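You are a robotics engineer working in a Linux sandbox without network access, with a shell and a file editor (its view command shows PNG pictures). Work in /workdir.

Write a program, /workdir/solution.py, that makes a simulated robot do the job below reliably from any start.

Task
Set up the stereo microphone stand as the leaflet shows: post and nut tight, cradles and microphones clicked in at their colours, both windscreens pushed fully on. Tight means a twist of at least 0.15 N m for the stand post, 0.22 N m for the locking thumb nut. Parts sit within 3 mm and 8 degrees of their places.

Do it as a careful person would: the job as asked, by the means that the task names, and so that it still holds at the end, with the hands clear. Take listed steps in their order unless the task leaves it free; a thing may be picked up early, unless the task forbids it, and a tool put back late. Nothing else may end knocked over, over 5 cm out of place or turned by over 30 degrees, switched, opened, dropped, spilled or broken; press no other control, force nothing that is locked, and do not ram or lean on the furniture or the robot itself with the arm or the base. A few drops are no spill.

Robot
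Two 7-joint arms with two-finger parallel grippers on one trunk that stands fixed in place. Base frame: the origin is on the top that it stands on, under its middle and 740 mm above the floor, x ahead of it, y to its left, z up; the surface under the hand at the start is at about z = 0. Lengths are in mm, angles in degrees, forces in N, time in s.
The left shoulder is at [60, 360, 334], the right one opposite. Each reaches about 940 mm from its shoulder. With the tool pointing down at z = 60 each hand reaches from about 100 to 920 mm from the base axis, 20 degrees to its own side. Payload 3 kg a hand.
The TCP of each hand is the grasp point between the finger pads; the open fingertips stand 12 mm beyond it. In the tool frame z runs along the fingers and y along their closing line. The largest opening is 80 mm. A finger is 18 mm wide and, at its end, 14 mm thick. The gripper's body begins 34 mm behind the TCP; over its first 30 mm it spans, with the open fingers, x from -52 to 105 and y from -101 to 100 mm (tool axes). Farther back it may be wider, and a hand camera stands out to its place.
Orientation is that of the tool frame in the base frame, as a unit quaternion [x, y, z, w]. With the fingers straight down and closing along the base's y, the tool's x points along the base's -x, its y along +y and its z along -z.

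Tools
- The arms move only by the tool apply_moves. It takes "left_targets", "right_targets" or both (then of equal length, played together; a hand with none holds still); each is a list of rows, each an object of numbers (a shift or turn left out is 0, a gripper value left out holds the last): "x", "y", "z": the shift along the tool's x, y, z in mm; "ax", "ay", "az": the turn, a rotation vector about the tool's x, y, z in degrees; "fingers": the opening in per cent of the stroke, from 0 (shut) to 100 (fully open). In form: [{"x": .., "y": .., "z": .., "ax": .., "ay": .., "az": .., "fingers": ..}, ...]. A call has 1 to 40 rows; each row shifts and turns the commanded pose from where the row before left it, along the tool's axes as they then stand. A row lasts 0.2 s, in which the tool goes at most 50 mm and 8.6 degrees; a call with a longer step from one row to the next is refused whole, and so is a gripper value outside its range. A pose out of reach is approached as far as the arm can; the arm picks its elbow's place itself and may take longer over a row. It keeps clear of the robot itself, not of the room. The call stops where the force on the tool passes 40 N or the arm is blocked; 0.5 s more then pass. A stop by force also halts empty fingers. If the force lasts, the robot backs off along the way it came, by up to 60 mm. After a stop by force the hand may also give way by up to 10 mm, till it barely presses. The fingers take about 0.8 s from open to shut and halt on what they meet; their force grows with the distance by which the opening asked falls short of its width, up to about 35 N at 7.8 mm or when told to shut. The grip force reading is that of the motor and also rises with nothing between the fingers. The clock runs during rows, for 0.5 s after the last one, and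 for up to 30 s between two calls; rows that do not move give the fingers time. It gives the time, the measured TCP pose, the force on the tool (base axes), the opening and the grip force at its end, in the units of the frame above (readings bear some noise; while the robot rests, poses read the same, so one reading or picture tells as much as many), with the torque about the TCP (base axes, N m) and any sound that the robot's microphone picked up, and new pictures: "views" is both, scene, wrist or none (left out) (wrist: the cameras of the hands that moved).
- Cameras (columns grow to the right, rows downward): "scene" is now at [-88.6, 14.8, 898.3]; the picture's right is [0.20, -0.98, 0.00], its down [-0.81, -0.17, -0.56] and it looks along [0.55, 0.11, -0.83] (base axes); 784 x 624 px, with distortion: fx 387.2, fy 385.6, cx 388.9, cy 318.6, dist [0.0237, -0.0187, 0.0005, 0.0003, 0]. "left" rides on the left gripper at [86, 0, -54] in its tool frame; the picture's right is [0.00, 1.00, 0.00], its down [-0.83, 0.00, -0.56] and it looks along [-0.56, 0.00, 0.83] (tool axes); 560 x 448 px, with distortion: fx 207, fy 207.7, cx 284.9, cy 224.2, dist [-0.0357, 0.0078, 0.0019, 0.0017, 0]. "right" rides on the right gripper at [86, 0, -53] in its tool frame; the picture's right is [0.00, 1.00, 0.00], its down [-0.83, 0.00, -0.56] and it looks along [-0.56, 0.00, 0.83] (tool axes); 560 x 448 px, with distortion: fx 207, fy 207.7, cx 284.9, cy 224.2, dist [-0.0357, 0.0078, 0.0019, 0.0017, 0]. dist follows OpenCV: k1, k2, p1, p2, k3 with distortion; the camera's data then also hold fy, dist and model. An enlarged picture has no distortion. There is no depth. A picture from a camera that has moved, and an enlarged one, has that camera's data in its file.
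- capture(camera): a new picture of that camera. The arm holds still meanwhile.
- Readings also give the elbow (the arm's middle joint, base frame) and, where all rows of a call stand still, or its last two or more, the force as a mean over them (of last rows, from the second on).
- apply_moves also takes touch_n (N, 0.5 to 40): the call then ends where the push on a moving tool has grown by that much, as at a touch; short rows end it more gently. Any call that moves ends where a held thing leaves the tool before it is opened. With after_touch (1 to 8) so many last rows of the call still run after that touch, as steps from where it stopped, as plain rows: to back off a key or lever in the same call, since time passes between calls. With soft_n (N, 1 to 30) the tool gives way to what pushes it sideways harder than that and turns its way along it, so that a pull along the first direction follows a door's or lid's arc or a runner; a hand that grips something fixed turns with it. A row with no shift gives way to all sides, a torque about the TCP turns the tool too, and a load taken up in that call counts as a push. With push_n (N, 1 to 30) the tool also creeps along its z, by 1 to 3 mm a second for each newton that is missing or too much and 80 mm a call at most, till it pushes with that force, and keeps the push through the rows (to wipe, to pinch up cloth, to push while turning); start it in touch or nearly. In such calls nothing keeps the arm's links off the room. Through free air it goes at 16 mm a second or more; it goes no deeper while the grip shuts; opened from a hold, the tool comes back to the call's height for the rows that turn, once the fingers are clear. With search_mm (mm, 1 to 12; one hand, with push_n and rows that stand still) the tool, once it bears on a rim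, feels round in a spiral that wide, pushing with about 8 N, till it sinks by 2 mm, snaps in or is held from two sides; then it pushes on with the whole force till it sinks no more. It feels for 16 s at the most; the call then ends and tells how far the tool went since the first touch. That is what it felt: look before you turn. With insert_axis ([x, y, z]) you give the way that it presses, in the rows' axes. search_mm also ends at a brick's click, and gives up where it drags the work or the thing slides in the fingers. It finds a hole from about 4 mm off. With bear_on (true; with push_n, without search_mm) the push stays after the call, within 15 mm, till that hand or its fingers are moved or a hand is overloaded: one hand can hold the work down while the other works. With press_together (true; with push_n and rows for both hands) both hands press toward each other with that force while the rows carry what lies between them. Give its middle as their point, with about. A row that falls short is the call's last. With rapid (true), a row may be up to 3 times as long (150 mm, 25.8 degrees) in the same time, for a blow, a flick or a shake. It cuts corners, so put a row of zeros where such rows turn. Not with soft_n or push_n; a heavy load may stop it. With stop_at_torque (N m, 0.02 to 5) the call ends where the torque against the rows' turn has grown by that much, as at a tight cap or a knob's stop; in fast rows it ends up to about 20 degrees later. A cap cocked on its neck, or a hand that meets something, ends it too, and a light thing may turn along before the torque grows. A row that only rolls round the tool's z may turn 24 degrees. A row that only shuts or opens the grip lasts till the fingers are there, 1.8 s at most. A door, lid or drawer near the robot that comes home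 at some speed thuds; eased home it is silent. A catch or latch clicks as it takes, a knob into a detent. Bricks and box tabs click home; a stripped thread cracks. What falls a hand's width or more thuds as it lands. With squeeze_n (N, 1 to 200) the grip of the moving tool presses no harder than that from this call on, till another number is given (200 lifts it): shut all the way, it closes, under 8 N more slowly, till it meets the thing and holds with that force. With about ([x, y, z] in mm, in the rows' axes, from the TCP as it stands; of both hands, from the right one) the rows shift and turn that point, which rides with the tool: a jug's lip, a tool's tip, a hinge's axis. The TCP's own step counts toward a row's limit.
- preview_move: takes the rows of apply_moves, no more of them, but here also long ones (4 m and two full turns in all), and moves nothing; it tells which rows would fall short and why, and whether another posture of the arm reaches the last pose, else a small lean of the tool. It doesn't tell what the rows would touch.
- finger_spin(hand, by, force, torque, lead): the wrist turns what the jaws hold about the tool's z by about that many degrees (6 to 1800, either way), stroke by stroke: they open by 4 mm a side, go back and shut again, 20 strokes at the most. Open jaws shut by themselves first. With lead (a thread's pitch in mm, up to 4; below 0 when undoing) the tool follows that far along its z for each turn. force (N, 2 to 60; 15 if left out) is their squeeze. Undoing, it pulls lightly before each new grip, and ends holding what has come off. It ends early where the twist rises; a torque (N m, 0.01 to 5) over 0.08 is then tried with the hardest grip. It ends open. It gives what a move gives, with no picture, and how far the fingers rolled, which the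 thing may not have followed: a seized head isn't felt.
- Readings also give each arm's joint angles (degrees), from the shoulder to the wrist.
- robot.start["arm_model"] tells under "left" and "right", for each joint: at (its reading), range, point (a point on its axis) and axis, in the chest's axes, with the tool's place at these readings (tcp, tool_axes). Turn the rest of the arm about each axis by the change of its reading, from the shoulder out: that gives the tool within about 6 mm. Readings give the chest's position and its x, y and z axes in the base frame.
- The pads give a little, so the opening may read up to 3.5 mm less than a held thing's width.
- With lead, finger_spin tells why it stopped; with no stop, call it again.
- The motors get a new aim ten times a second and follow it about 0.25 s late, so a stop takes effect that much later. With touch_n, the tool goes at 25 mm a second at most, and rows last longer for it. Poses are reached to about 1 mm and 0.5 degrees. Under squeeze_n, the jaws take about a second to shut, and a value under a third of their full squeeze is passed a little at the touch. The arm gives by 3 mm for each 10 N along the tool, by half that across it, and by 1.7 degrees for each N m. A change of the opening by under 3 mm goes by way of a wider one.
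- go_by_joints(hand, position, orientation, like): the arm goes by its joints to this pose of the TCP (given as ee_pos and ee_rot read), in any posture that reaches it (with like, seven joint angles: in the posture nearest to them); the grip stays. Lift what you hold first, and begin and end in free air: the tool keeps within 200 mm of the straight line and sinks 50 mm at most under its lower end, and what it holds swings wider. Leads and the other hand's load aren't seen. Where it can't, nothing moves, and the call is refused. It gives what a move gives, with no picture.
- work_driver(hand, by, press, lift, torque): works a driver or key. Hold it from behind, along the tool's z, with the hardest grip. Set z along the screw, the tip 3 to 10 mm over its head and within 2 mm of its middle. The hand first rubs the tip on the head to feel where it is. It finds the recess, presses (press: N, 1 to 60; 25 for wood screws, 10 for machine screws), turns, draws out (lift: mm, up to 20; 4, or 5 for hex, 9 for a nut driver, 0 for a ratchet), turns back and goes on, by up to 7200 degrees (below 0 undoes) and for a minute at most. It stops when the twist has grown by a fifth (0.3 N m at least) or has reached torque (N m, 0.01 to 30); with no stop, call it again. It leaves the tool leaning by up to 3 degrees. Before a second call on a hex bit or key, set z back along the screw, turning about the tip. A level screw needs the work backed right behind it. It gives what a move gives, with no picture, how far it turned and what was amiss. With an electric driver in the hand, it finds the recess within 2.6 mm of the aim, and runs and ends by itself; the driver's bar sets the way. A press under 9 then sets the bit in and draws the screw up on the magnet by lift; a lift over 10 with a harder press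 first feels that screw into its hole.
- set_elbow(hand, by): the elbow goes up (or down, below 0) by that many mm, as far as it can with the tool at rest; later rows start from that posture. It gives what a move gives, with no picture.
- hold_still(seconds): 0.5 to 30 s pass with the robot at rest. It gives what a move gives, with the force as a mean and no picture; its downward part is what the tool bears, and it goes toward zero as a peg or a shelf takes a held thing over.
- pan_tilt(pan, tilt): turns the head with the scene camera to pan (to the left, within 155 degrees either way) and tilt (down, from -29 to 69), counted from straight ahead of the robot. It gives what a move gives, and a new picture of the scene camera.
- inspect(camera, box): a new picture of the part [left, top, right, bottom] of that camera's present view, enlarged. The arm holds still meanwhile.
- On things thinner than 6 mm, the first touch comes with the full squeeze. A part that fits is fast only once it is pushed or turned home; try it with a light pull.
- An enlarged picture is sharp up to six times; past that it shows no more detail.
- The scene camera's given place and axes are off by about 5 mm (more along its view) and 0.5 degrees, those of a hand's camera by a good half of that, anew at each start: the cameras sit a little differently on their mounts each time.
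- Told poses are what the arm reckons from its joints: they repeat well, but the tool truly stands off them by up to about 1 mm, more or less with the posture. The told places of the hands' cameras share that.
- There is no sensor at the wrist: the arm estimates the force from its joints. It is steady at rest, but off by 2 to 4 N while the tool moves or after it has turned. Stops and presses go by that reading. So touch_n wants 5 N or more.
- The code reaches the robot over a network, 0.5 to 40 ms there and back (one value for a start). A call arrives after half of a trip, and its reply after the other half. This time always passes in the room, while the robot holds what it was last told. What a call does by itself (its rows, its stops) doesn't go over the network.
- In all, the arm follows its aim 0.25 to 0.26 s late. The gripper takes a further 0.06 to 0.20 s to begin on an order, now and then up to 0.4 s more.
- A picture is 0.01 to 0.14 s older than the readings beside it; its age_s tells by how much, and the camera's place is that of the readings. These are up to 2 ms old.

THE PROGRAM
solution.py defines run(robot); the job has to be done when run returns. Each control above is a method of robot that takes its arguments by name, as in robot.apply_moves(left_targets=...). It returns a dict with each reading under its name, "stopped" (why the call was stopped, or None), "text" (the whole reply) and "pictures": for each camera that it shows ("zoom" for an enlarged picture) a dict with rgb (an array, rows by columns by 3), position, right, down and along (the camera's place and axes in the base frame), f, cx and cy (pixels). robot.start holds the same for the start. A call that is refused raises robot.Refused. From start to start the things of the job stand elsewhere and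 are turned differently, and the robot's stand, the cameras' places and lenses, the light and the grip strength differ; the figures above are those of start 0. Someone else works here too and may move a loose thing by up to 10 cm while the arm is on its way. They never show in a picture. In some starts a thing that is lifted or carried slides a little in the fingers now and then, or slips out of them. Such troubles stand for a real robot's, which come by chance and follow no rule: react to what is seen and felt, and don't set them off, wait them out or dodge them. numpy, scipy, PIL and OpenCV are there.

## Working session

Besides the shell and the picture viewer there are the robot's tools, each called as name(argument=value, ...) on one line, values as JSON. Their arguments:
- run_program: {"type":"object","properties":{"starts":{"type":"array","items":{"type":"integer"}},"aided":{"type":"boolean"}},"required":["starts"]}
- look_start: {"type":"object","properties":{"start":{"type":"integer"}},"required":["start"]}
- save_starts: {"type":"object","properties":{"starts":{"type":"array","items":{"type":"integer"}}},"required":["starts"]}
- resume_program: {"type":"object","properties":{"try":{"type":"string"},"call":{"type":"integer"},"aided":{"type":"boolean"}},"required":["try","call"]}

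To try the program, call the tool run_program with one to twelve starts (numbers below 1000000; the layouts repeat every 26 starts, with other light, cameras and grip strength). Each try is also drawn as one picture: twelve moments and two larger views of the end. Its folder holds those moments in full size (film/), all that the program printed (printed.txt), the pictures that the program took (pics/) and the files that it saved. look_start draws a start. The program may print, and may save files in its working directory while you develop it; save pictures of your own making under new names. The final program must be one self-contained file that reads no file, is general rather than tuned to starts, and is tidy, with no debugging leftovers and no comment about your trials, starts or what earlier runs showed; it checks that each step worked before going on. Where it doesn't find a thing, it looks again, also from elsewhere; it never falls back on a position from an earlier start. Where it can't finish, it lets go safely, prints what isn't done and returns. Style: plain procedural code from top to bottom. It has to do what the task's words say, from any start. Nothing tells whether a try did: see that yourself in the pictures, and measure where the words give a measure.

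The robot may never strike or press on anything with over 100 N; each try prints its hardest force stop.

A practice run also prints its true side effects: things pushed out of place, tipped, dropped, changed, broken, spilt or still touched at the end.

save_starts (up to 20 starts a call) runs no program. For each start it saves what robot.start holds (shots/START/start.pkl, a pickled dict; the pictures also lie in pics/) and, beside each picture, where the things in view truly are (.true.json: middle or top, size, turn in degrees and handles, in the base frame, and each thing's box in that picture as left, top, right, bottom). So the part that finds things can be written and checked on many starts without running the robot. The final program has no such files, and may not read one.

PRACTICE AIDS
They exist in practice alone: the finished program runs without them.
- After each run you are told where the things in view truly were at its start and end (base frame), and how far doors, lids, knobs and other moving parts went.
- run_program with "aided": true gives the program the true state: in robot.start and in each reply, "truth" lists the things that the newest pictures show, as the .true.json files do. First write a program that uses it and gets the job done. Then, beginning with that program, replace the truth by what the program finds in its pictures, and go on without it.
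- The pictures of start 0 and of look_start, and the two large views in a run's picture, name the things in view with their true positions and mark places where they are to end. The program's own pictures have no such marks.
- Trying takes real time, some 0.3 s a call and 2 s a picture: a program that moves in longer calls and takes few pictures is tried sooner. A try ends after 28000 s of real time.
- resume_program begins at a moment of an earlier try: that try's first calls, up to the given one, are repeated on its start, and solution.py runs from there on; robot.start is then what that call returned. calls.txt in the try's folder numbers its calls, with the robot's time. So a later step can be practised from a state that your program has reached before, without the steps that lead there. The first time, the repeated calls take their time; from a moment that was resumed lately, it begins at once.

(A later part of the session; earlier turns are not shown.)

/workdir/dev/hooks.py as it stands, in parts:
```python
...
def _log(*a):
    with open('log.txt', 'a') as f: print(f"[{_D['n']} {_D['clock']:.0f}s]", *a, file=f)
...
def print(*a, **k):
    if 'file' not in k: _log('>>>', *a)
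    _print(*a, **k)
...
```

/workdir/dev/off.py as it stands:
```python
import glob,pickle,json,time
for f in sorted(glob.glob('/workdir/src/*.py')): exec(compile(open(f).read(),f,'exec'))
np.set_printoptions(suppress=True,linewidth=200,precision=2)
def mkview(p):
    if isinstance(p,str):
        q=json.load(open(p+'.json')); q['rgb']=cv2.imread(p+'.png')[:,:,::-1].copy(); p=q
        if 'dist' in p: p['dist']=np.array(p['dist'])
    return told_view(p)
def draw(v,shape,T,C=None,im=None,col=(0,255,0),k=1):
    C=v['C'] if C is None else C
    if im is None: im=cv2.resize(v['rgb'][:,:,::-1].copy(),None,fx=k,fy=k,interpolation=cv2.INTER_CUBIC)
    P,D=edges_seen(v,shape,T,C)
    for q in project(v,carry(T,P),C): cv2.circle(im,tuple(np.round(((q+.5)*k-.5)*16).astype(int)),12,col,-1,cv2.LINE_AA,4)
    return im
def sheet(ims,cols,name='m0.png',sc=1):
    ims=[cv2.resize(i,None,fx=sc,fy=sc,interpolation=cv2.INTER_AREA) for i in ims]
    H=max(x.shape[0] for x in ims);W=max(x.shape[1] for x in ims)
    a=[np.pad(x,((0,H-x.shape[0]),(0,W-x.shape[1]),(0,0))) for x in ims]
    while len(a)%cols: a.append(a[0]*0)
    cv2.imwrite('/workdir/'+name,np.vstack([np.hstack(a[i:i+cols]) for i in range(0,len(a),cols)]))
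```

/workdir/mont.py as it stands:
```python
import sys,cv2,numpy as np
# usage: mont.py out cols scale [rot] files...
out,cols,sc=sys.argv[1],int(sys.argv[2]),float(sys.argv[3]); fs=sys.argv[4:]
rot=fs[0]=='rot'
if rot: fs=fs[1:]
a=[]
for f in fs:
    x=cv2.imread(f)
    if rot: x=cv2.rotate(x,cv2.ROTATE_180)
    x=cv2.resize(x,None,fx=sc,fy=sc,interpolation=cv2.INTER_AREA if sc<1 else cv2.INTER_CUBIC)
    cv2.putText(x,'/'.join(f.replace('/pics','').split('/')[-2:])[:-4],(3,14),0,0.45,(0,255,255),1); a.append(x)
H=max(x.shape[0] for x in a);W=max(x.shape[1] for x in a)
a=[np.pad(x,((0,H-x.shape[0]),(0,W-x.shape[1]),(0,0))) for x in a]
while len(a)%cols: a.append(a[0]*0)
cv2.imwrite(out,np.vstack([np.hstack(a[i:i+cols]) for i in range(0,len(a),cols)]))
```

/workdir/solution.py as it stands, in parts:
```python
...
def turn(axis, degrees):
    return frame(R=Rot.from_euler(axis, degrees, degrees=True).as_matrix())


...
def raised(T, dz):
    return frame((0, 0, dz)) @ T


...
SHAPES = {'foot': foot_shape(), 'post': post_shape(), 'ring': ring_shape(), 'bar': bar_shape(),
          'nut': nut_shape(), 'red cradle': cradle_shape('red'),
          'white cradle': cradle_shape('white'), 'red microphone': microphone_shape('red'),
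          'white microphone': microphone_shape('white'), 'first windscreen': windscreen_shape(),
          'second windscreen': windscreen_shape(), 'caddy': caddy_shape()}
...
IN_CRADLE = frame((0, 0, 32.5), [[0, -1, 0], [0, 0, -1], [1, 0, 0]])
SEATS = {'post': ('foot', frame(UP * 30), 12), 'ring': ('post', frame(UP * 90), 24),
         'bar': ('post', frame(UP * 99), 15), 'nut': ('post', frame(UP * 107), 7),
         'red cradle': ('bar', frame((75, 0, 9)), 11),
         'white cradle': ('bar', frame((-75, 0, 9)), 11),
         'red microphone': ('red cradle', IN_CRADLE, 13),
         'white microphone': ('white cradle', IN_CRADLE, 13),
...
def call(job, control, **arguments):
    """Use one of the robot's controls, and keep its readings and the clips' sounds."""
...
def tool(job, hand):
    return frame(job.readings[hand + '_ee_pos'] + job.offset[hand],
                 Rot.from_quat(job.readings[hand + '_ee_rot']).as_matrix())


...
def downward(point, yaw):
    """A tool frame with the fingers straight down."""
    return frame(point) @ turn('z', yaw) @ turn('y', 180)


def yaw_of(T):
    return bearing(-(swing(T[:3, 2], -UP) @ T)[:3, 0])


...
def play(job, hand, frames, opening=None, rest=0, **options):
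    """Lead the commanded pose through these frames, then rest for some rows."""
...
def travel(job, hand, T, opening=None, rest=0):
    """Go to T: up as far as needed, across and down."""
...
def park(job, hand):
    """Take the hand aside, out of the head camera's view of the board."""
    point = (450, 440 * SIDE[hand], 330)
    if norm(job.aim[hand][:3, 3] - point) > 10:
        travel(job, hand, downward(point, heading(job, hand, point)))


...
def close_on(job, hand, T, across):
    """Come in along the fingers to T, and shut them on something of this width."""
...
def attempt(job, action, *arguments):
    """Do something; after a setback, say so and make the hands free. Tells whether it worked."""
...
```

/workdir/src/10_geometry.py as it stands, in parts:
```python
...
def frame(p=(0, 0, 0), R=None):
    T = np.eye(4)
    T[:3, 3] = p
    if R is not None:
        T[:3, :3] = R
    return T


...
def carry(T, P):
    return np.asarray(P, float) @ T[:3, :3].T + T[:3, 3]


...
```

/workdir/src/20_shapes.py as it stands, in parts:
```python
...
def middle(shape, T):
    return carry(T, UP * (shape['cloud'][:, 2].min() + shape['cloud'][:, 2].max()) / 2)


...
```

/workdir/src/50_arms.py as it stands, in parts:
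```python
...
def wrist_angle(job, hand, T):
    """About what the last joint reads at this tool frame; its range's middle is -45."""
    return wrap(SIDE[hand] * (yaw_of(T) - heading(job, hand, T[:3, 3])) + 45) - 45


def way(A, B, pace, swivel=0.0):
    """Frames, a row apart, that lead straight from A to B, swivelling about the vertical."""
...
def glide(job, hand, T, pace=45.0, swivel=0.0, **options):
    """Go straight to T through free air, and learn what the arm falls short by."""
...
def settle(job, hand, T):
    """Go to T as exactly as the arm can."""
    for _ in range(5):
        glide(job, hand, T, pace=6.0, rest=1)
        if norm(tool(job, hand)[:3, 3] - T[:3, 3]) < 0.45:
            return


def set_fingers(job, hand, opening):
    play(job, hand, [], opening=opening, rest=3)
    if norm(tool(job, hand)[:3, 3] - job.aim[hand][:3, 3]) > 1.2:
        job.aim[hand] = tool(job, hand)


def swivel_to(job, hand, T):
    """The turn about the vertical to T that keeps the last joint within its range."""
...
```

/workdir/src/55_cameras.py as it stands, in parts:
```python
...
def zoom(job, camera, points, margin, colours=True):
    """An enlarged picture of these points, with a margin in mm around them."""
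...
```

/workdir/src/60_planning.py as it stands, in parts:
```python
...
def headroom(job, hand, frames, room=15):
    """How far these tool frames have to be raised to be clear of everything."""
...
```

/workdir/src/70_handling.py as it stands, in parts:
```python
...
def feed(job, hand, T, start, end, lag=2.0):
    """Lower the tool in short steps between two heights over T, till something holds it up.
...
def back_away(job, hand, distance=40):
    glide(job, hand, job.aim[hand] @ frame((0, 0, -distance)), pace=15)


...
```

```bash
cd /workdir && grep -h "cradle\|banded\|stereo" runs/011_start0/printed.txt runs/012_start0/printed.txt; cat runs/023_start0/log.txt | sed -n 200,216p | cut -c1-200; python3 mont.py m0.png 2 0.6 runs/023_start0/fit_0332* runs/023_start0/fit_0643* runs/023_start0/fit_0247* runs/023_start0/fit_0281* runs/023_start0/fit_0315* runs/023_start0/fit_0227*
```

```text
   stereo bar [[528.0, 69.0, 148.0], 88.0, 0, [138.0, 158.0]]
   microphone cradle [[486.0, 442.0, 28.0], -60.0, 0, [9.0, 47.0]]
   microphone cradle [[531.0, 144.0, 166.0], 87.0, 0, [147.0, 185.0]]
   microphone cradle [[566.0, -14.0, 25.0], 114.0, 90, [9.0, 41.0]]
   microphone cradle [[531.0, 144.0, 166.0], 88.0, 0, [147.0, 185.0]]
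   red banded microphone [[527.0, 146.0, 210.0], 86.0, 17, [183.0, 237.0]]
   red banded microphone [[335.0, 154.0, 60.0], 29.0, 75, [-2.0, 123.0]]
   red banded microphone [[533.0, 145.0, 198.0], 88.0, 6, [187.0, 209.0]]
   red banded microphone [[533.0, 145.0, 190.0], 88.0, 6, [179.0, 201.0]]
   red banded microphone [[533.0, 145.0, 179.0], 88.0, 11, [167.0, 191.0]]
   microphone cradle [[486.0, 442.0, 28.0], -60.0, 0, [9.0, 47.0]]
   microphone cradle [[533.0, 144.0, 166.0], 87.0, 0, [147.0, 185.0]]
   red banded microphone [[535.0, 144.0, 180.0], 87.0, 11, [168.0, 191.0]]
   stereo bar [[527.0, 70.0, 148.0], 105.0, 0, [138.0, 158.0]]
   red banded microphone [[391.0, 134.0, 19.0], 94.0, 169, [7.0, 31.0]]
   stereo bar [[527.0, 70.0, 148.0], 105.0, 0, [138.0, 158.0]]
   red banded microphone [[391.0, 134.0, 19.0], 94.0, 169, [7.0, 31.0]]
[609 1021s] ===== red microphone real 1653
[612 1021s]   near first windscreen 0.53 [ 432.  -156.    31.6] z[-1.    0.01  0.01] xb-0.6 moved [ 2.4 -1.   0. ]
[612 1021s]   near second windscreen 0.63 [686.6 649.   17.7] z[ 0.64 -0.76  0.  ] xb130.1 moved [0.3 0.5 0. ]
[612 1021s]   near foot 0.53 [521.7  68.9   9.1] z[-0.  0.  1.] xb-0.0 moved [-5.  -0.7  0. ]
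[612 1021s]   afresh foot None [0.39, 0.3] 0.2s
[612 1021s]   afresh first windscreen [692.3 430.   17.8] z[-0.48  0.87 -0.  ] xb119.0 [0.77, 0.63, 0.61, 0.49, 0.45] 9.0s
[614 1033s]   near red microphone 0.91 [ 538.1 -211.1   28.2] z[ 1.   -0.    0.01] xb-177.4 moved [-0.1  1.4 -2.4]
[614 1033s]   plan red microphone right 7.7 [ 590.1 -211.2   31.5] z[ 0.01  0.   -1.  ] xb-0.2 (40, 20) 0.7s
[616 1039s]   plan red microphone right 7.7 [ 589.8 -210.7   33.7] z[ 0.01  0.   -1.  ] xb0.0 (40, 20) 0.6s
[621 1046s]   closed 18.9 [ 0.16  0.24 -0.14  0.21  0.19 -0.18] [-0.3, 1.0, -0.9]
[628 1054s]   close red cradle 2 0.86 [600.6  65.2 146.2] z[ 0. -0.  1.] xb-4.8 d [ 0.5  1.3 -1.   0.  -0.1  0.1] 0.1s
[629 1054s]   close red microphone 1 0.76 [570.2  67.4 216.1] z[-0.09 -1.   -0.01] xb-70.4 d [-0.7  0.5  0.4 -0.  -0.3  0.4] 0.1s
[637 1063s]   feed 15 0.5 -> 1.2 [596.4  12.4 182.2] z[ 0.   -0.01 -1.  ] xb-94.2 [0.2, 0.1, -0.6]
[643 1068s]   close red microphone 2 0.84 [600.8  64.9 178.2] z[-0.08 -1.    0.  ] xb57.0 d [ 0.2 -0.2 -0.5 -0.2  0.   0.4] 0.1s
[643 1068s]   CONFIRM red microphone [-0.55 -0.25  0.22]
[655 1084s]   lean 6 [ 0.95  0.56 -0.6 ] [1.0, 1.1, 5.5]
[674 1108s]   lean 11 [ 0.35  0.56 -0.9 ] [-0.5, 0.9, 11.3]
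```

View /workdir/m0.png

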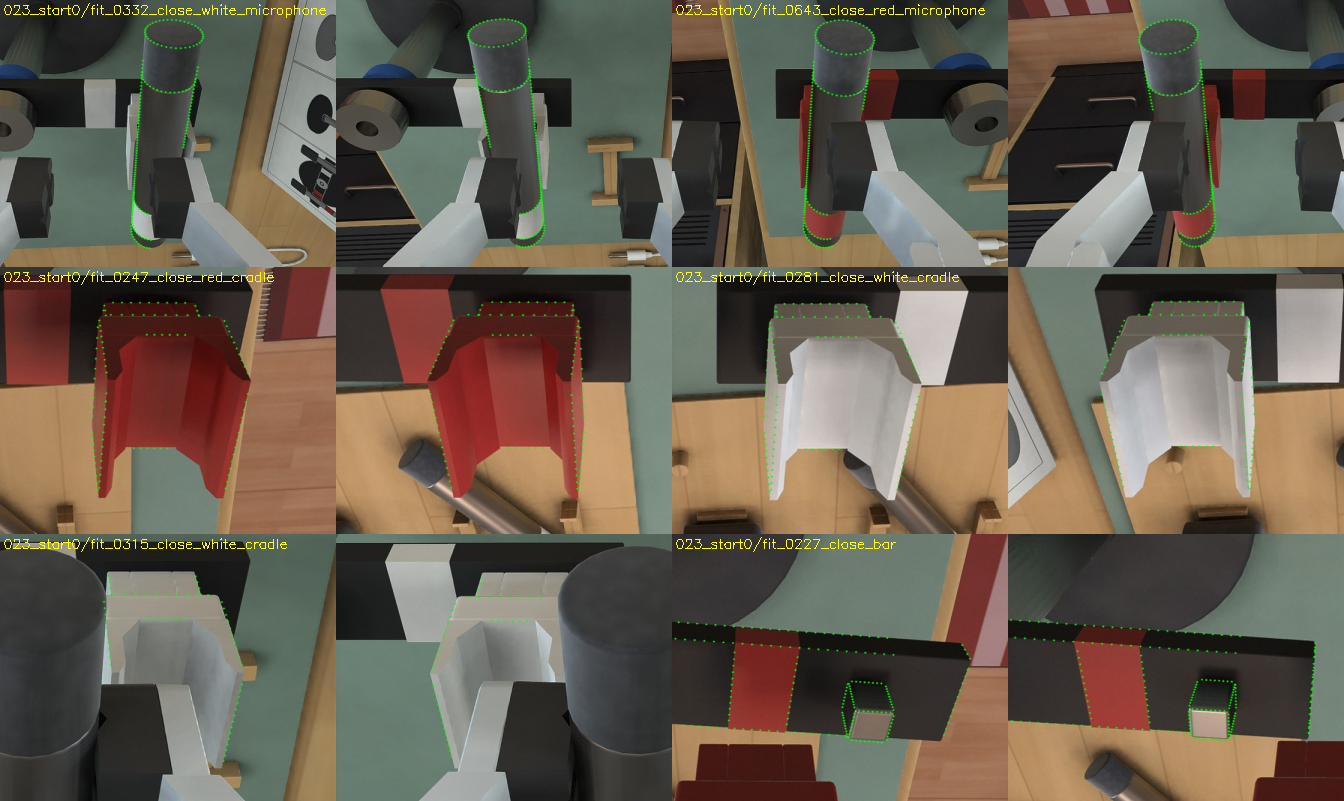

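```bash
cd /workdir && ls runs/023_start0/pics | wc -l; ls runs/023_start0/pics | sed -n 1,6p; python3 - <<'EOF'
import pickle,cv2,numpy as np
ims=[]
for n in (247,628,281,315):
    v=pickle.load(open(f'runs/023_start0/close_{n:04d}.pkl','rb'))[0]
    print(n,[x['C'][:3,3].round() for x in v])
    ims.append(v[0]['rgb'][:,:,::-1])
cv2.imwrite('m0.png',np.vstack([np.hstack(ims[:2]),np.hstack(ims[2:])]))
EOF
cat dev/leaf.py; ls *.png; python3 - <<'EOF'
import json
for s in range(26):
    seen={}
    for c in ('scene','left','right'):
        for t in json.load(open(f'/workdir/shots/{s}/pics/000_{c}.true.json'))['things']: seen[t['name'],tuple(t['centre'])]=t
    print(s,[(t['yaw'],t['tilt']) for t in seen.values() if 'cradle' in t['name']],[(t['yaw'],t['tilt']) for t in seen.values() if 'banded' in t['name']])
EOF
```

```text
390
000_left.json
000_left.png
000_right.json
000_right.png
000_scene.json
000_scene.png
247 [array([582., 154., 282.]), array([632., 150., 280.])]
628 [array([615., -80., 282.]), array([555., -74., 281.])]
281 [array([433., 167., 281.]), array([482., 163., 281.])]
315 [array([468., -51., 282.]), array([408., -47., 281.])]
exec(open('dev/off.py').read())
from scipy.optimize import least_squares
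v=mkview('runs/005_start0/pics/005_left'); v['C']=v['C']@twist([-1.08,-1.38,-3.31,-0.21,-0.12,-0.15])
s=mkview('shots/0/pics/000_scene')
# corners: top(-y), top(+y), bottom(-y), bottom(+y)
ul=[(137,106),(444,110),(136,328),(441,324)]; us=[(190+360/1.2,200+265/1.2),(190+70/1.2,200+218/1.2),(190+338/1.2,200+240/1.2),(190+110/1.2,200+205/1.2)]
for a,b in zip(ul,us):
    r=least_squares(lambda P:np.r_[project(v,P)-(559-a[0],447-a[1]),project(s,P)-b],[250,100,100]); print(r.x,r.fun)
m0.png
m1.png
0 [(-60.0, 0), (-38.0, 0)] [(-145.0, 11), (90.0, 7)]
1 [(-67.0, 0), (125.0, 0)] [(-19.0, 11), (9.0, 57)]
2 [(-142.0, 0), (90.0, 0)] [(90.0, 7), (78.0, 0)]
3 [(24.0, 0), (90.0, 0)] [(90.0, 7), (161.0, 11)]
4 [(179.0, 0), (164.0, 0)] [(39.0, 4), (-27.0, 169)]
5 [(15.0, 0), (-11.0, 0)] [(90.0, 7), (-4.0, 4)]
6 [(110.0, 0), (43.0, 0)] [(-103.0, 10), (93.0, 1)]
7 [(-109.0, 0), (156.0, 0)] [(-56.0, 11), (37.0, 37)]
8 [(54.0, 0), (111.0, 0)] [(-111.0, 11), (-130.0, 11)]
9 [(56.0, 0), (-104.0, 0)] [(-35.0, 11), (-91.0, 11)]
10 [(-39.0, 0), (129.0, 0)] [(-50.0, 11), (16.0, 13)]
11 [(-40.0, 0), (-110.0, 0)] [(33.0, 11), (74.0, 33)]
12 [(-17.0, 0), (38.0, 0)] [(90.0, 7), (72.0, 11)]
13 [(76.0, 0), (-112.0, 0)] [(120.0, 11), (-177.0, 11)]
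14 [(41.0, 0), (-1.0, 0)] [(-99.0, 11), (1.0, 12)]
15 [(131.0, 0), (90.0, 0)] [(-96.0, 11), (-84.0, 1)]
16 [(-64.0, 0), (53.0, 0)] [(-142.0, 11), (91.0, 7)]
17 [(-20.0, 0), (86.0, 0)] [(-13.0, 11), (176.0, 11)]
18 [(84.0, 0), (-101.0, 0)] [(6.0, 11), (-155.0, 79)]
19 [(126.0, 0), (61.0, 0)] [(168.0, 11), (90.0, 7)]
20 [(-34.0, 0), (-156.0, 0)] [(-159.0, 11), (103.0, 2)]
21 [(109.0, 0), (-22.0, 0)] [(32.0, 11), (179.0, 12)]
22 [(178.0, 0), (152.0, 0)] [(90.0, 7), (-100.0, 0)]
23 [(90.0, 0), (-97.0, 0)] [(-113.0, 11), (72.0, 87)]
24 [(56.0, 0), (65.0, 0)] [(90.0, 7), (90.0, 7)]
25 [(90.0, 0), (-164.0, 0)] [(-94.0, 11), (-85.0, 5)]
```

View /workdir/m0.png

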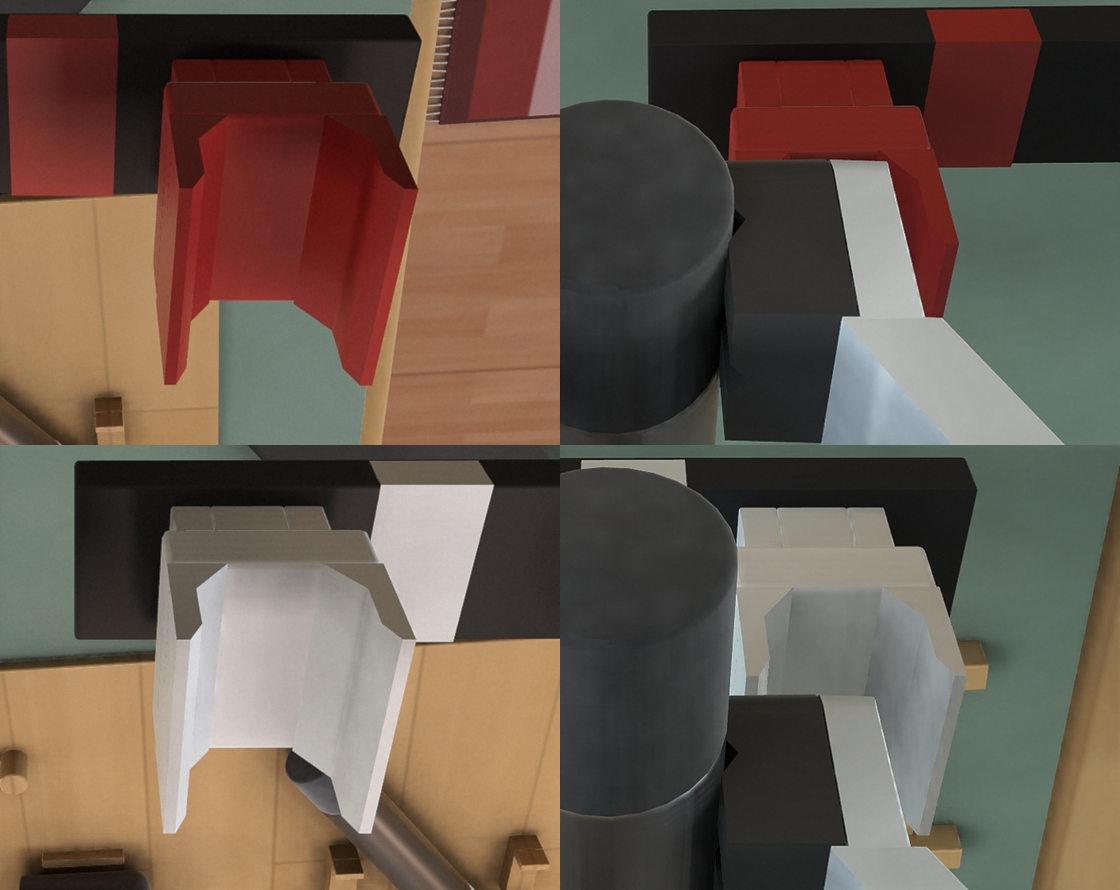

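```bash
cd /workdir && cat >> dev/hooks.py <<'EOF'
def _true(job, *names):
    r = call(job, 'capture', camera='scene')
    _log('TRUE', [(t['name'], t['centre'], t['yaw'], t['tilt']) for t in r.get('truth', []) if any(n in t['name'] for n in names)])
EOF
cat > mk.sh <<'EOF'
#!/bin/bash
cd /workdir
if [ "$1" = final ]; then cat src/*.py > solution.py; else cat src/*.py dev/hooks.py $1 > solution.py; fi
python3 -c "import solution" && wc -l solution.py
EOF
cat > dev/exp1.py <<'EOF'
def assemble(job):
    name = 'white microphone'
    SEATS[name] = ('white cradle', turn('z', 180) @ IN_CRADLE, 13)
    attempt(job, fit_part, click_microphone, name)
    park(job, 'right')
    _true(job, 'cradle', 'banded', 'stereo')
    hand = 'left'
    T = job.place['red cradle'] @ SHAPES['red cradle']['grips'][3][2]
    T = downward(T[:3, 3], yaw_of(T))
    travel(job, hand, raised(T, 50), opening=45)
    close_on(job, hand, T, 27)
    for i in range(1, 40):
        play(job, hand, [raised(T, 0.7 * i)], rest=3)
        _log(i, (tool(job, hand) - T)[:3, 3], job.readings[hand + '_contact_force'])
        if tool(job, hand)[2, 3] - T[2, 3] > 6: break
    _true(job, 'cradle', 'banded', 'stereo', 'foot')
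EOF
echo '{"dump":1,"resume":"/workdir/runs/023_start0/job_0281.pkl"}' > dev/opt.json; ./mk.sh dev/exp1.py; sed -n 279,283p runs/023_start0/calls.txt
```

```text
1657 solution.py
279 602.5 s inspect
280 603.8 s apply_moves
281 603.8 s inspect
282 607.1 s apply_moves
283 607.1 s inspect
```

resume_program(try="023_start0", call=281, aided=true)

```text
start 0: the program ran to its end; ended at 689 s after 65 calls; force stops 0; side effects: sp clip red is still touched; picture: runs/024_start0/film.png
truly, at the start (base frame, mm): microphone stand foot middle [527.0, 70.0, 30.0], turned -155.0 degrees; damping ring middle [387.0, -8.0, 14.0], turned -93.0 degrees; stereo bar middle [398.0, 300.0, 31.0], turned 90.0 degrees; foam windscreen middle [414.0, -217.0, 32.0], turned 90.0 degrees; foam windscreen middle [414.0, -157.0, 32.0], turned 90.0 degrees; stand post middle [393.0, -90.0, 71.0], turned 90.0 degrees; locking thumb nut middle [588.0, 387.0, 17.0], turned 102.0 degrees; microphone cradle middle [486.0, 442.0, 28.0], turned -60.0 degrees; white banded microphone middle [527.0, -137.0, 24.0], turned -145.0 degrees; microphone cradle middle [490.0, 374.0, 28.0], turned -38.0 degrees; red banded microphone middle [540.0, -214.0, 31.0], turned 90.0 degrees; microphone caddy middle [483.0, -150.0, 19.0], turned 90.0 degrees; bar rest middle [398.0, 300.0, 15.0], turned 90.0 degrees; microphone project board middle [503.0, 70.0, 5.0], turned 90.0 degrees; green patch plug middle [371.0, -371.0, 7.0], turned 71.0 degrees; green patch plug middle [371.0, -419.0, 7.0], turned -71.0 degrees
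truly, at the end (base frame, mm): microphone stand foot middle [526.0, 70.0, 30.0], turned -155.0 degrees; damping ring middle [526.0, 69.0, 134.0], turned 158.0 degrees; stereo bar middle [526.0, 70.0, 148.0], turned -5.0 degrees; foam windscreen middle [414.0, -217.0, 32.0], turned 90.0 degrees; foam windscreen middle [414.0, -157.0, 32.0], turned 90.0 degrees; stand post middle [526.0, 70.0, 96.0], turned 90.0 degrees; locking thumb nut middle [526.0, 70.0, 154.0], turned 46.0 degrees; microphone cradle middle [451.0, 77.0, 166.0], turned 175.0 degrees; white banded microphone middle [451.0, 79.0, 180.0], turned 175.0 degrees; microphone cradle middle [449.0, 441.0, 321.0], turned 101.0 degrees; red banded microphone middle [540.0, -214.0, 31.0], turned 90.0 degrees; green patch plug middle [371.0, -419.0, 7.0], turned -71.0 degrees; green patch plug middle [371.0, -371.0, 7.0], turned 71.0 degrees; bar rest middle [398.0, 300.0, 15.0], turned 90.0 degrees; green synthesiser lead middle [262.0, -395.0, 3.0]; microphone caddy middle [483.0, -150.0, 19.0], turned 90.0 degrees
Not done: red microphone, first windscreen, second windscreen.
calls 346 clock 688.6 real 929 cpu 4
```

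```bash
cd /workdir; cut -c1-330 runs/024_start0/log.txt; ls runs/005_start0/pics runs/006_start0/pics | grep png | head -40
```

```text
[281 0s] ===== white microphone real 823
[287 610s]   near white microphone 0.95 [ 528.8 -140.    22.8] z[-0.57  0.82  0.01] xb-55.3 moved [ 0.5  0.7 -1.2]
[287 610s]   plan white microphone right 7.8 [ 509.5 -112.    27.3] z[-0.    0.01 -1.  ] xb-55.3 (40, 20) 0.9s
[289 615s]   plan white microphone right 8.1 [ 508.8 -111.6   27.4] z[ 0.01 -0.02 -1.  ] xb-55.6 (40, 20) 0.9s
[293 622s]   closed 19.1 [ 0.11 -0.12 -0.12 -0.18 -0.1  -0.05] [1.6, -0.4, -0.2]
[300 629s]   close white cradle 2 0.84 [450.3  76.  146.1] z[-0. -0.  1.] xb-4.7 d [-0.2  0.6 -0.8  0.  -0.  -0.1] 0.1s
[301 629s]   close white microphone 1 0.96 [420.7  78.  215.7] z[0.08 1.   0.02] xb-87.2 d [ 0.2  0.3  0.  -0.  -1.  -0.1] 0.2s
[308 637s]   feed 15 0.5 -> 0.9 [453.5 109.8 183.2] z[-0.   -0.01 -1.  ] xb-94.8 [1.2, -0.9, -2.1]
[314 642s]   close white microphone 2 0.79 [450.3  76.4 178. ] z[0.09 1.   0.  ] xb-120.1 d [ 0.1  0.6 -0.7 -0.1  0.  -0.2] 0.1s
[314 642s]   CONFIRM white microphone [-0.67  0.03  0.56]
[321 651s]   ! apply_moves ['heard: snap']
[326 658s]   lean 6 [0.33 0.61 0.47] [-1.8, -1.9, 8.3]
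[330 664s] TRUE [('stereo bar', [526.0, 70.0, 148.0], -5.0, 0), ('microphone cradle', [451.0, 77.0, 166.0], 175.0, 0), ('white banded microphone', [451.0, 79.0, 180.0], 175.0, 11), ('microphone cradle', [600.0, 64.0, 166.0], 175.0, 0), ('red banded microphone', [540.0, -214.0, 31.0], 90.0, 7)]
[334 671s]   closed 26.6 [-0.03 -0.13 -0.3   0.41  0.06  0.05] [-0.4, -0.1, -0.6]
[335 673s] 1 [-0.07  0.01  0.4 ] [0.1, -0.5, -4.2]
[336 675s] 2 [-0.07  0.01  0.4 ] [-0.2, -0.1, -4.9]
[337 676s] 3 [-0.07  0.11  0.5 ] [-0.2, -1.1, -7.6]
[338 677s] 4 [-0.37  0.11  0.5 ] [-0.2, -1.8, -10.7]
[339 679s]   ! apply_moves ['heard: pop']
[339 679s] 5 [-0.47  0.41  3.7 ] [4.2, -0.8, -0.5]
[340 681s] 6 [-0.17  0.21  4.7 ] [1.8, -0.9, -2.3]
[341 682s] 7 [-0.17  0.21  4.7 ] [1.6, -0.4, -2.4]
[342 683s] 8 [-0.17  0.21  5.3 ] [1.2, -0.7, -1.7]
[343 685s] 9 [0.03 0.31 6.5 ] [1.0, -0.1, -1.6]
[344 685s] TRUE [('microphone stand foot', [526.0, 70.0, 30.0], -155.0, 0), ('stereo bar', [526.0, 70.0, 148.0], -5.0, 0), ('microphone cradle', [451.0, 77.0, 166.0], 175.0, 0), ('white banded microphone', [451.0, 79.0, 180.0], 175.0, 11), ('microphone cradle', [600.0, 64.0, 172.0], 175.0, 0), ('red banded microphone', [540.0, -
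[346 689s] >>> Not done: red microphone, first windscreen, second windscreen.
000_left.png
000_right.png
000_scene.png
005_left.png
006_zoom.png
007_zoom.png
008_zoom.png
009_zoom.png
010_zoom.png
005_left.png
006_zoom.png
007_zoom.png
008_zoom.png
009_zoom.png
010_zoom.png
011_zoom.png
```

```bash
cd /workdir && python3 mont.py m0.png 3 0.9 rot runs/005_start0/pics/005_left.png runs/005_start0/pics/00[6-9]_zoom.png runs/005_start0/pics/010_zoom.png; ls runs/023_start0/pics | grep -n zoom.png | sed -n 50,75p | tr '\n' ' '; sed -n 210,216p runs/023_start0/calls.txt
```

```text
110:166_zoom.png 112:168_zoom.png 114:170_zoom.png 116:184_zoom.png 118:186_zoom.png 120:187_zoom.png 122:204_zoom.png 124:207_zoom.png 126:209_zoom.png 128:210_zoom.png 130:211_zoom.png 132:213_zoom.png 134:215_zoom.png 136:217_zoom.png 138:219_zoom.png 140:221_zoom.png 142:224_zoom.png 144:226_zoom.png 146:229_zoom.png 148:231_zoom.png 150:233_zoom.png 152:236_zoom.png 154:238_zoom.png 156:250_zoom.png 158:252_zoom.png 160:253_zoom.png 210 518.7 s apply_moves
211 526.9 s apply_moves
212 526.9 s inspect
213 529.3 s apply_moves
214 529.3 s inspect
215 530.1 s apply_moves
216 532.9 s apply_moves
```

View /workdir/m0.png

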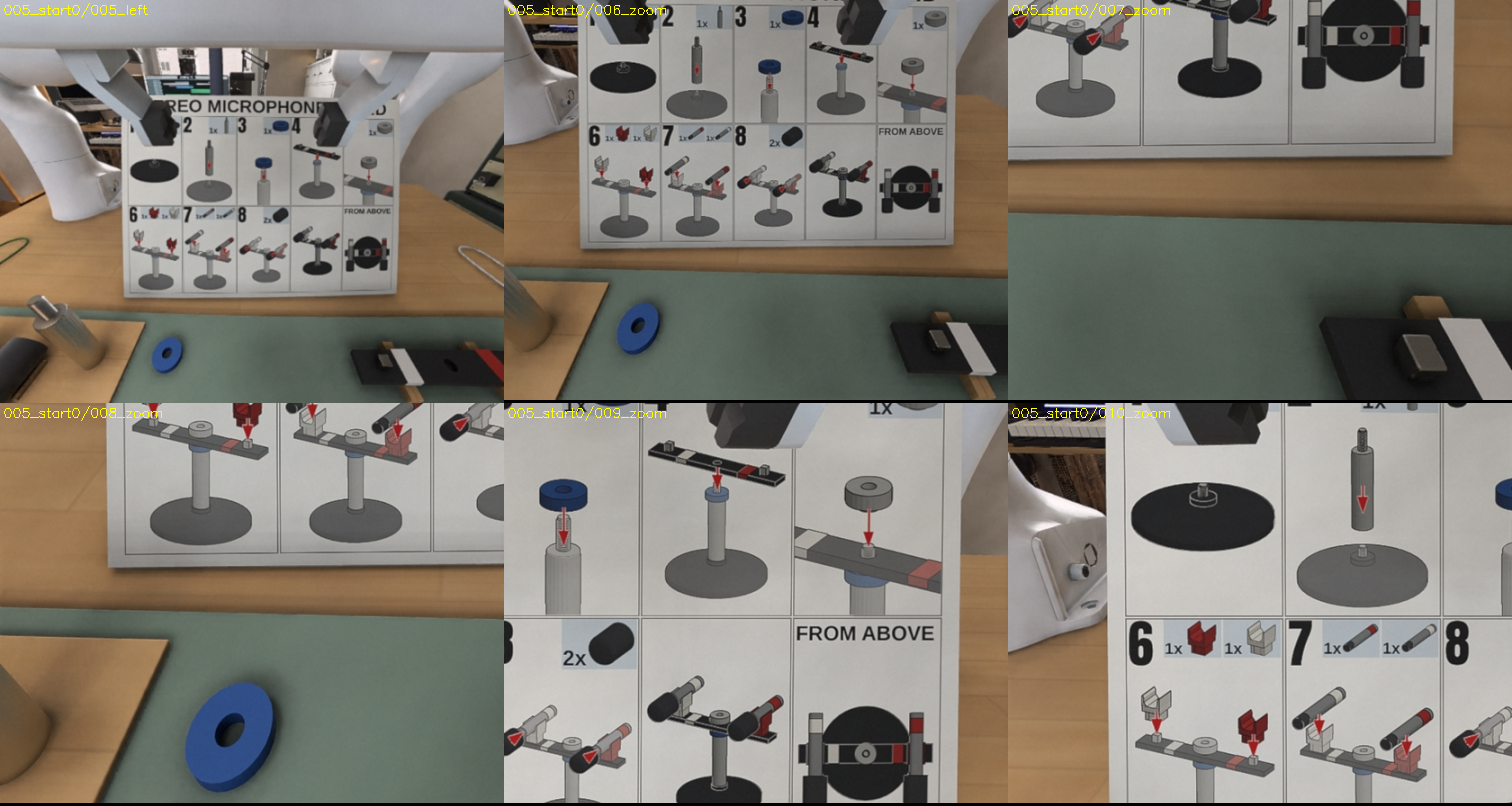

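```bash
cd /workdir && cat > dev/exp1.py <<'EOF'
def assemble(job):
    hand = 'left'; name = 'white cradle'; out = []
    def tour():
        c = middle(SHAPES[name], P0); vs = []
        for yaw, pitch in ((85, 0), (85, -30), (175, 0), (175, -30), (-95, 0), (-95, 35), (-5, 0)):
            X = downward(c, yaw) @ turn('y', -pitch) @ inv(frame((20, 0, 45)))
            travel(job, hand, raised(X, headroom(job, hand, [X], 10)), opening=80, rest=2)
            v = zoom(job, hand, carry(P0, SHAPES[name]['cloud']), 3); vs.append({k: v[k] for k in ('C', 'f', 'fy', 'cx', 'cy', 'dist', 'rgb')})
        out.append(vs); _pickle.dump((P0, out), open('tour.pkl', 'wb'))
    P0 = job.place[name]
    tour()
    T = job.place[name] @ SHAPES[name]['grips'][3][2]
    T = downward(T[:3, 3], yaw_of(T))
    _log(wrist_angle(job, hand, T), wrist_angle(job, hand, T @ turn('z', 180)))
    travel(job, hand, raised(T, 50), opening=45)
    close_on(job, hand, T, 27)
    play(job, hand, way(job.aim[hand], raised(T, 20), 1.0))
    _true(job, 'cradle', 'stereo', 'foot')
    T = T @ turn('z', 180)
    glide(job, hand, raised(T, 20), swivel=swivel_to(job, hand, T))
    settle(job, hand, raised(T, 13))
    feed(job, hand, T, 13, -2.5)
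    set_fingers(job, hand, 45); back_away(job, hand)
    _true(job, 'cradle', 'stereo', 'foot')
    tour()
EOF
./mk.sh dev/exp1.py
```

```text
1666 solution.py
```

resume_program(try="023_start0", call=281, aided=true)

```text
start 0: the program ran to its end; ended at 719 s after 77 calls; force stops 0; side effects: none; picture: runs/025_start0/film.png
truly, at the start (base frame, mm): microphone stand foot middle [527.0, 70.0, 30.0], turned -155.0 degrees; damping ring middle [387.0, -8.0, 14.0], turned -93.0 degrees; stereo bar middle [398.0, 300.0, 31.0], turned 90.0 degrees; foam windscreen middle [414.0, -217.0, 32.0], turned 90.0 degrees; foam windscreen middle [414.0, -157.0, 32.0], turned 90.0 degrees; stand post middle [393.0, -90.0, 71.0], turned 90.0 degrees; locking thumb nut middle [588.0, 387.0, 17.0], turned 102.0 degrees; microphone cradle middle [486.0, 442.0, 28.0], turned -60.0 degrees; white banded microphone middle [527.0, -137.0, 24.0], turned -145.0 degrees; microphone cradle middle [490.0, 374.0, 28.0], turned -38.0 degrees; red banded microphone middle [540.0, -214.0, 31.0], turned 90.0 degrees; microphone caddy middle [483.0, -150.0, 19.0], turned 90.0 degrees; bar rest middle [398.0, 300.0, 15.0], turned 90.0 degrees; microphone project board middle [503.0, 70.0, 5.0], turned 90.0 degrees; green patch plug middle [371.0, -371.0, 7.0], turned 71.0 degrees; green patch plug middle [371.0, -419.0, 7.0], turned -71.0 degrees
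truly, at the end (base frame, mm): microphone stand foot middle [526.0, 70.0, 30.0], turned -155.0 degrees; damping ring middle [526.0, 69.0, 134.0], turned 158.0 degrees; stereo bar middle [525.0, 70.0, 148.0], turned -4.0 degrees; foam windscreen middle [414.0, -217.0, 32.0], turned 90.0 degrees; foam windscreen middle [414.0, -157.0, 32.0], turned 90.0 degrees; stand post middle [526.0, 70.0, 96.0], turned 90.0 degrees; locking thumb nut middle [526.0, 70.0, 154.0], turned 47.0 degrees; microphone cradle middle [450.0, 75.0, 166.0], turned -5.0 degrees; white banded microphone middle [527.0, -137.0, 24.0], turned -145.0 degrees; microphone cradle middle [600.0, 66.0, 166.0], turned 176.0 degrees; red banded microphone middle [540.0, -214.0, 31.0], turned 90.0 degrees; green patch plug middle [371.0, -419.0, 7.0], turned -71.0 degrees; green patch plug middle [371.0, -371.0, 7.0], turned 71.0 degrees; bar rest middle [398.0, 300.0, 15.0], turned 90.0 degrees; green synthesiser lead middle [262.0, -395.0, 3.0]; microphone caddy middle [483.0, -150.0, 19.0], turned 90.0 degrees
Not done: red microphone, white microphone, first windscreen, second windscreen.
calls 358 clock 718.6 real 181 cpu 1
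```

```bash
cd /workdir && cut -c1-300 runs/025_start0/log.txt; python3 - <<'EOF'
exec(open('dev/off.py').read())
P0,out=pickle.load(open('runs/025_start0/tour.pkl','rb'))
ims=[]
for idx in ((0,1,2,3),(4,5,6,6)):
  for o in out: ims+=[o[i]['rgb'][:,:,::-1] for i in idx]
sheet(ims,4,'m0.png',0.75)
EOF
```

```text
[306 640s] 121.44516779216053 -58.55483220783947
[314 653s]   closed 26.6 [-0.11 -0.12  0.29  0.08  0.08 -0.2 ] [-1.8, -1.3, -0.5]
[315 658s]   ! apply_moves ['heard: pop']
[316 658s] TRUE [('microphone stand foot', [526.0, 70.0, 30.0], -155.0, 0), ('stereo bar', [525.0, 70.0, 148.0], -4.0, 0), ('microphone cradle', [451.0, 76.0, 187.0], 176.0, 0), ('microphone cradle', [600.0, 65.0, 166.0], 175.0, 0)]
[327 673s]   ! apply_moves ['heard: snap']
[328 674s]   feed 13 -2.5 -> -0.7 [450.5  75.3 174.9] z[ 0.  0. -1.] xb85.3 [-2.9, 4.7, 9.3]
[331 677s] TRUE [('microphone stand foot', [526.0, 70.0, 30.0], -155.0, 0), ('stereo bar', [525.0, 70.0, 148.0], -4.0, 0), ('microphone cradle', [450.0, 75.0, 166.0], -5.0, 0), ('microphone cradle', [600.0, 66.0, 166.0], 176.0, 0)]
[358 719s] >>> Not done: red microphone, white microphone, first windscreen, second windscreen.
```

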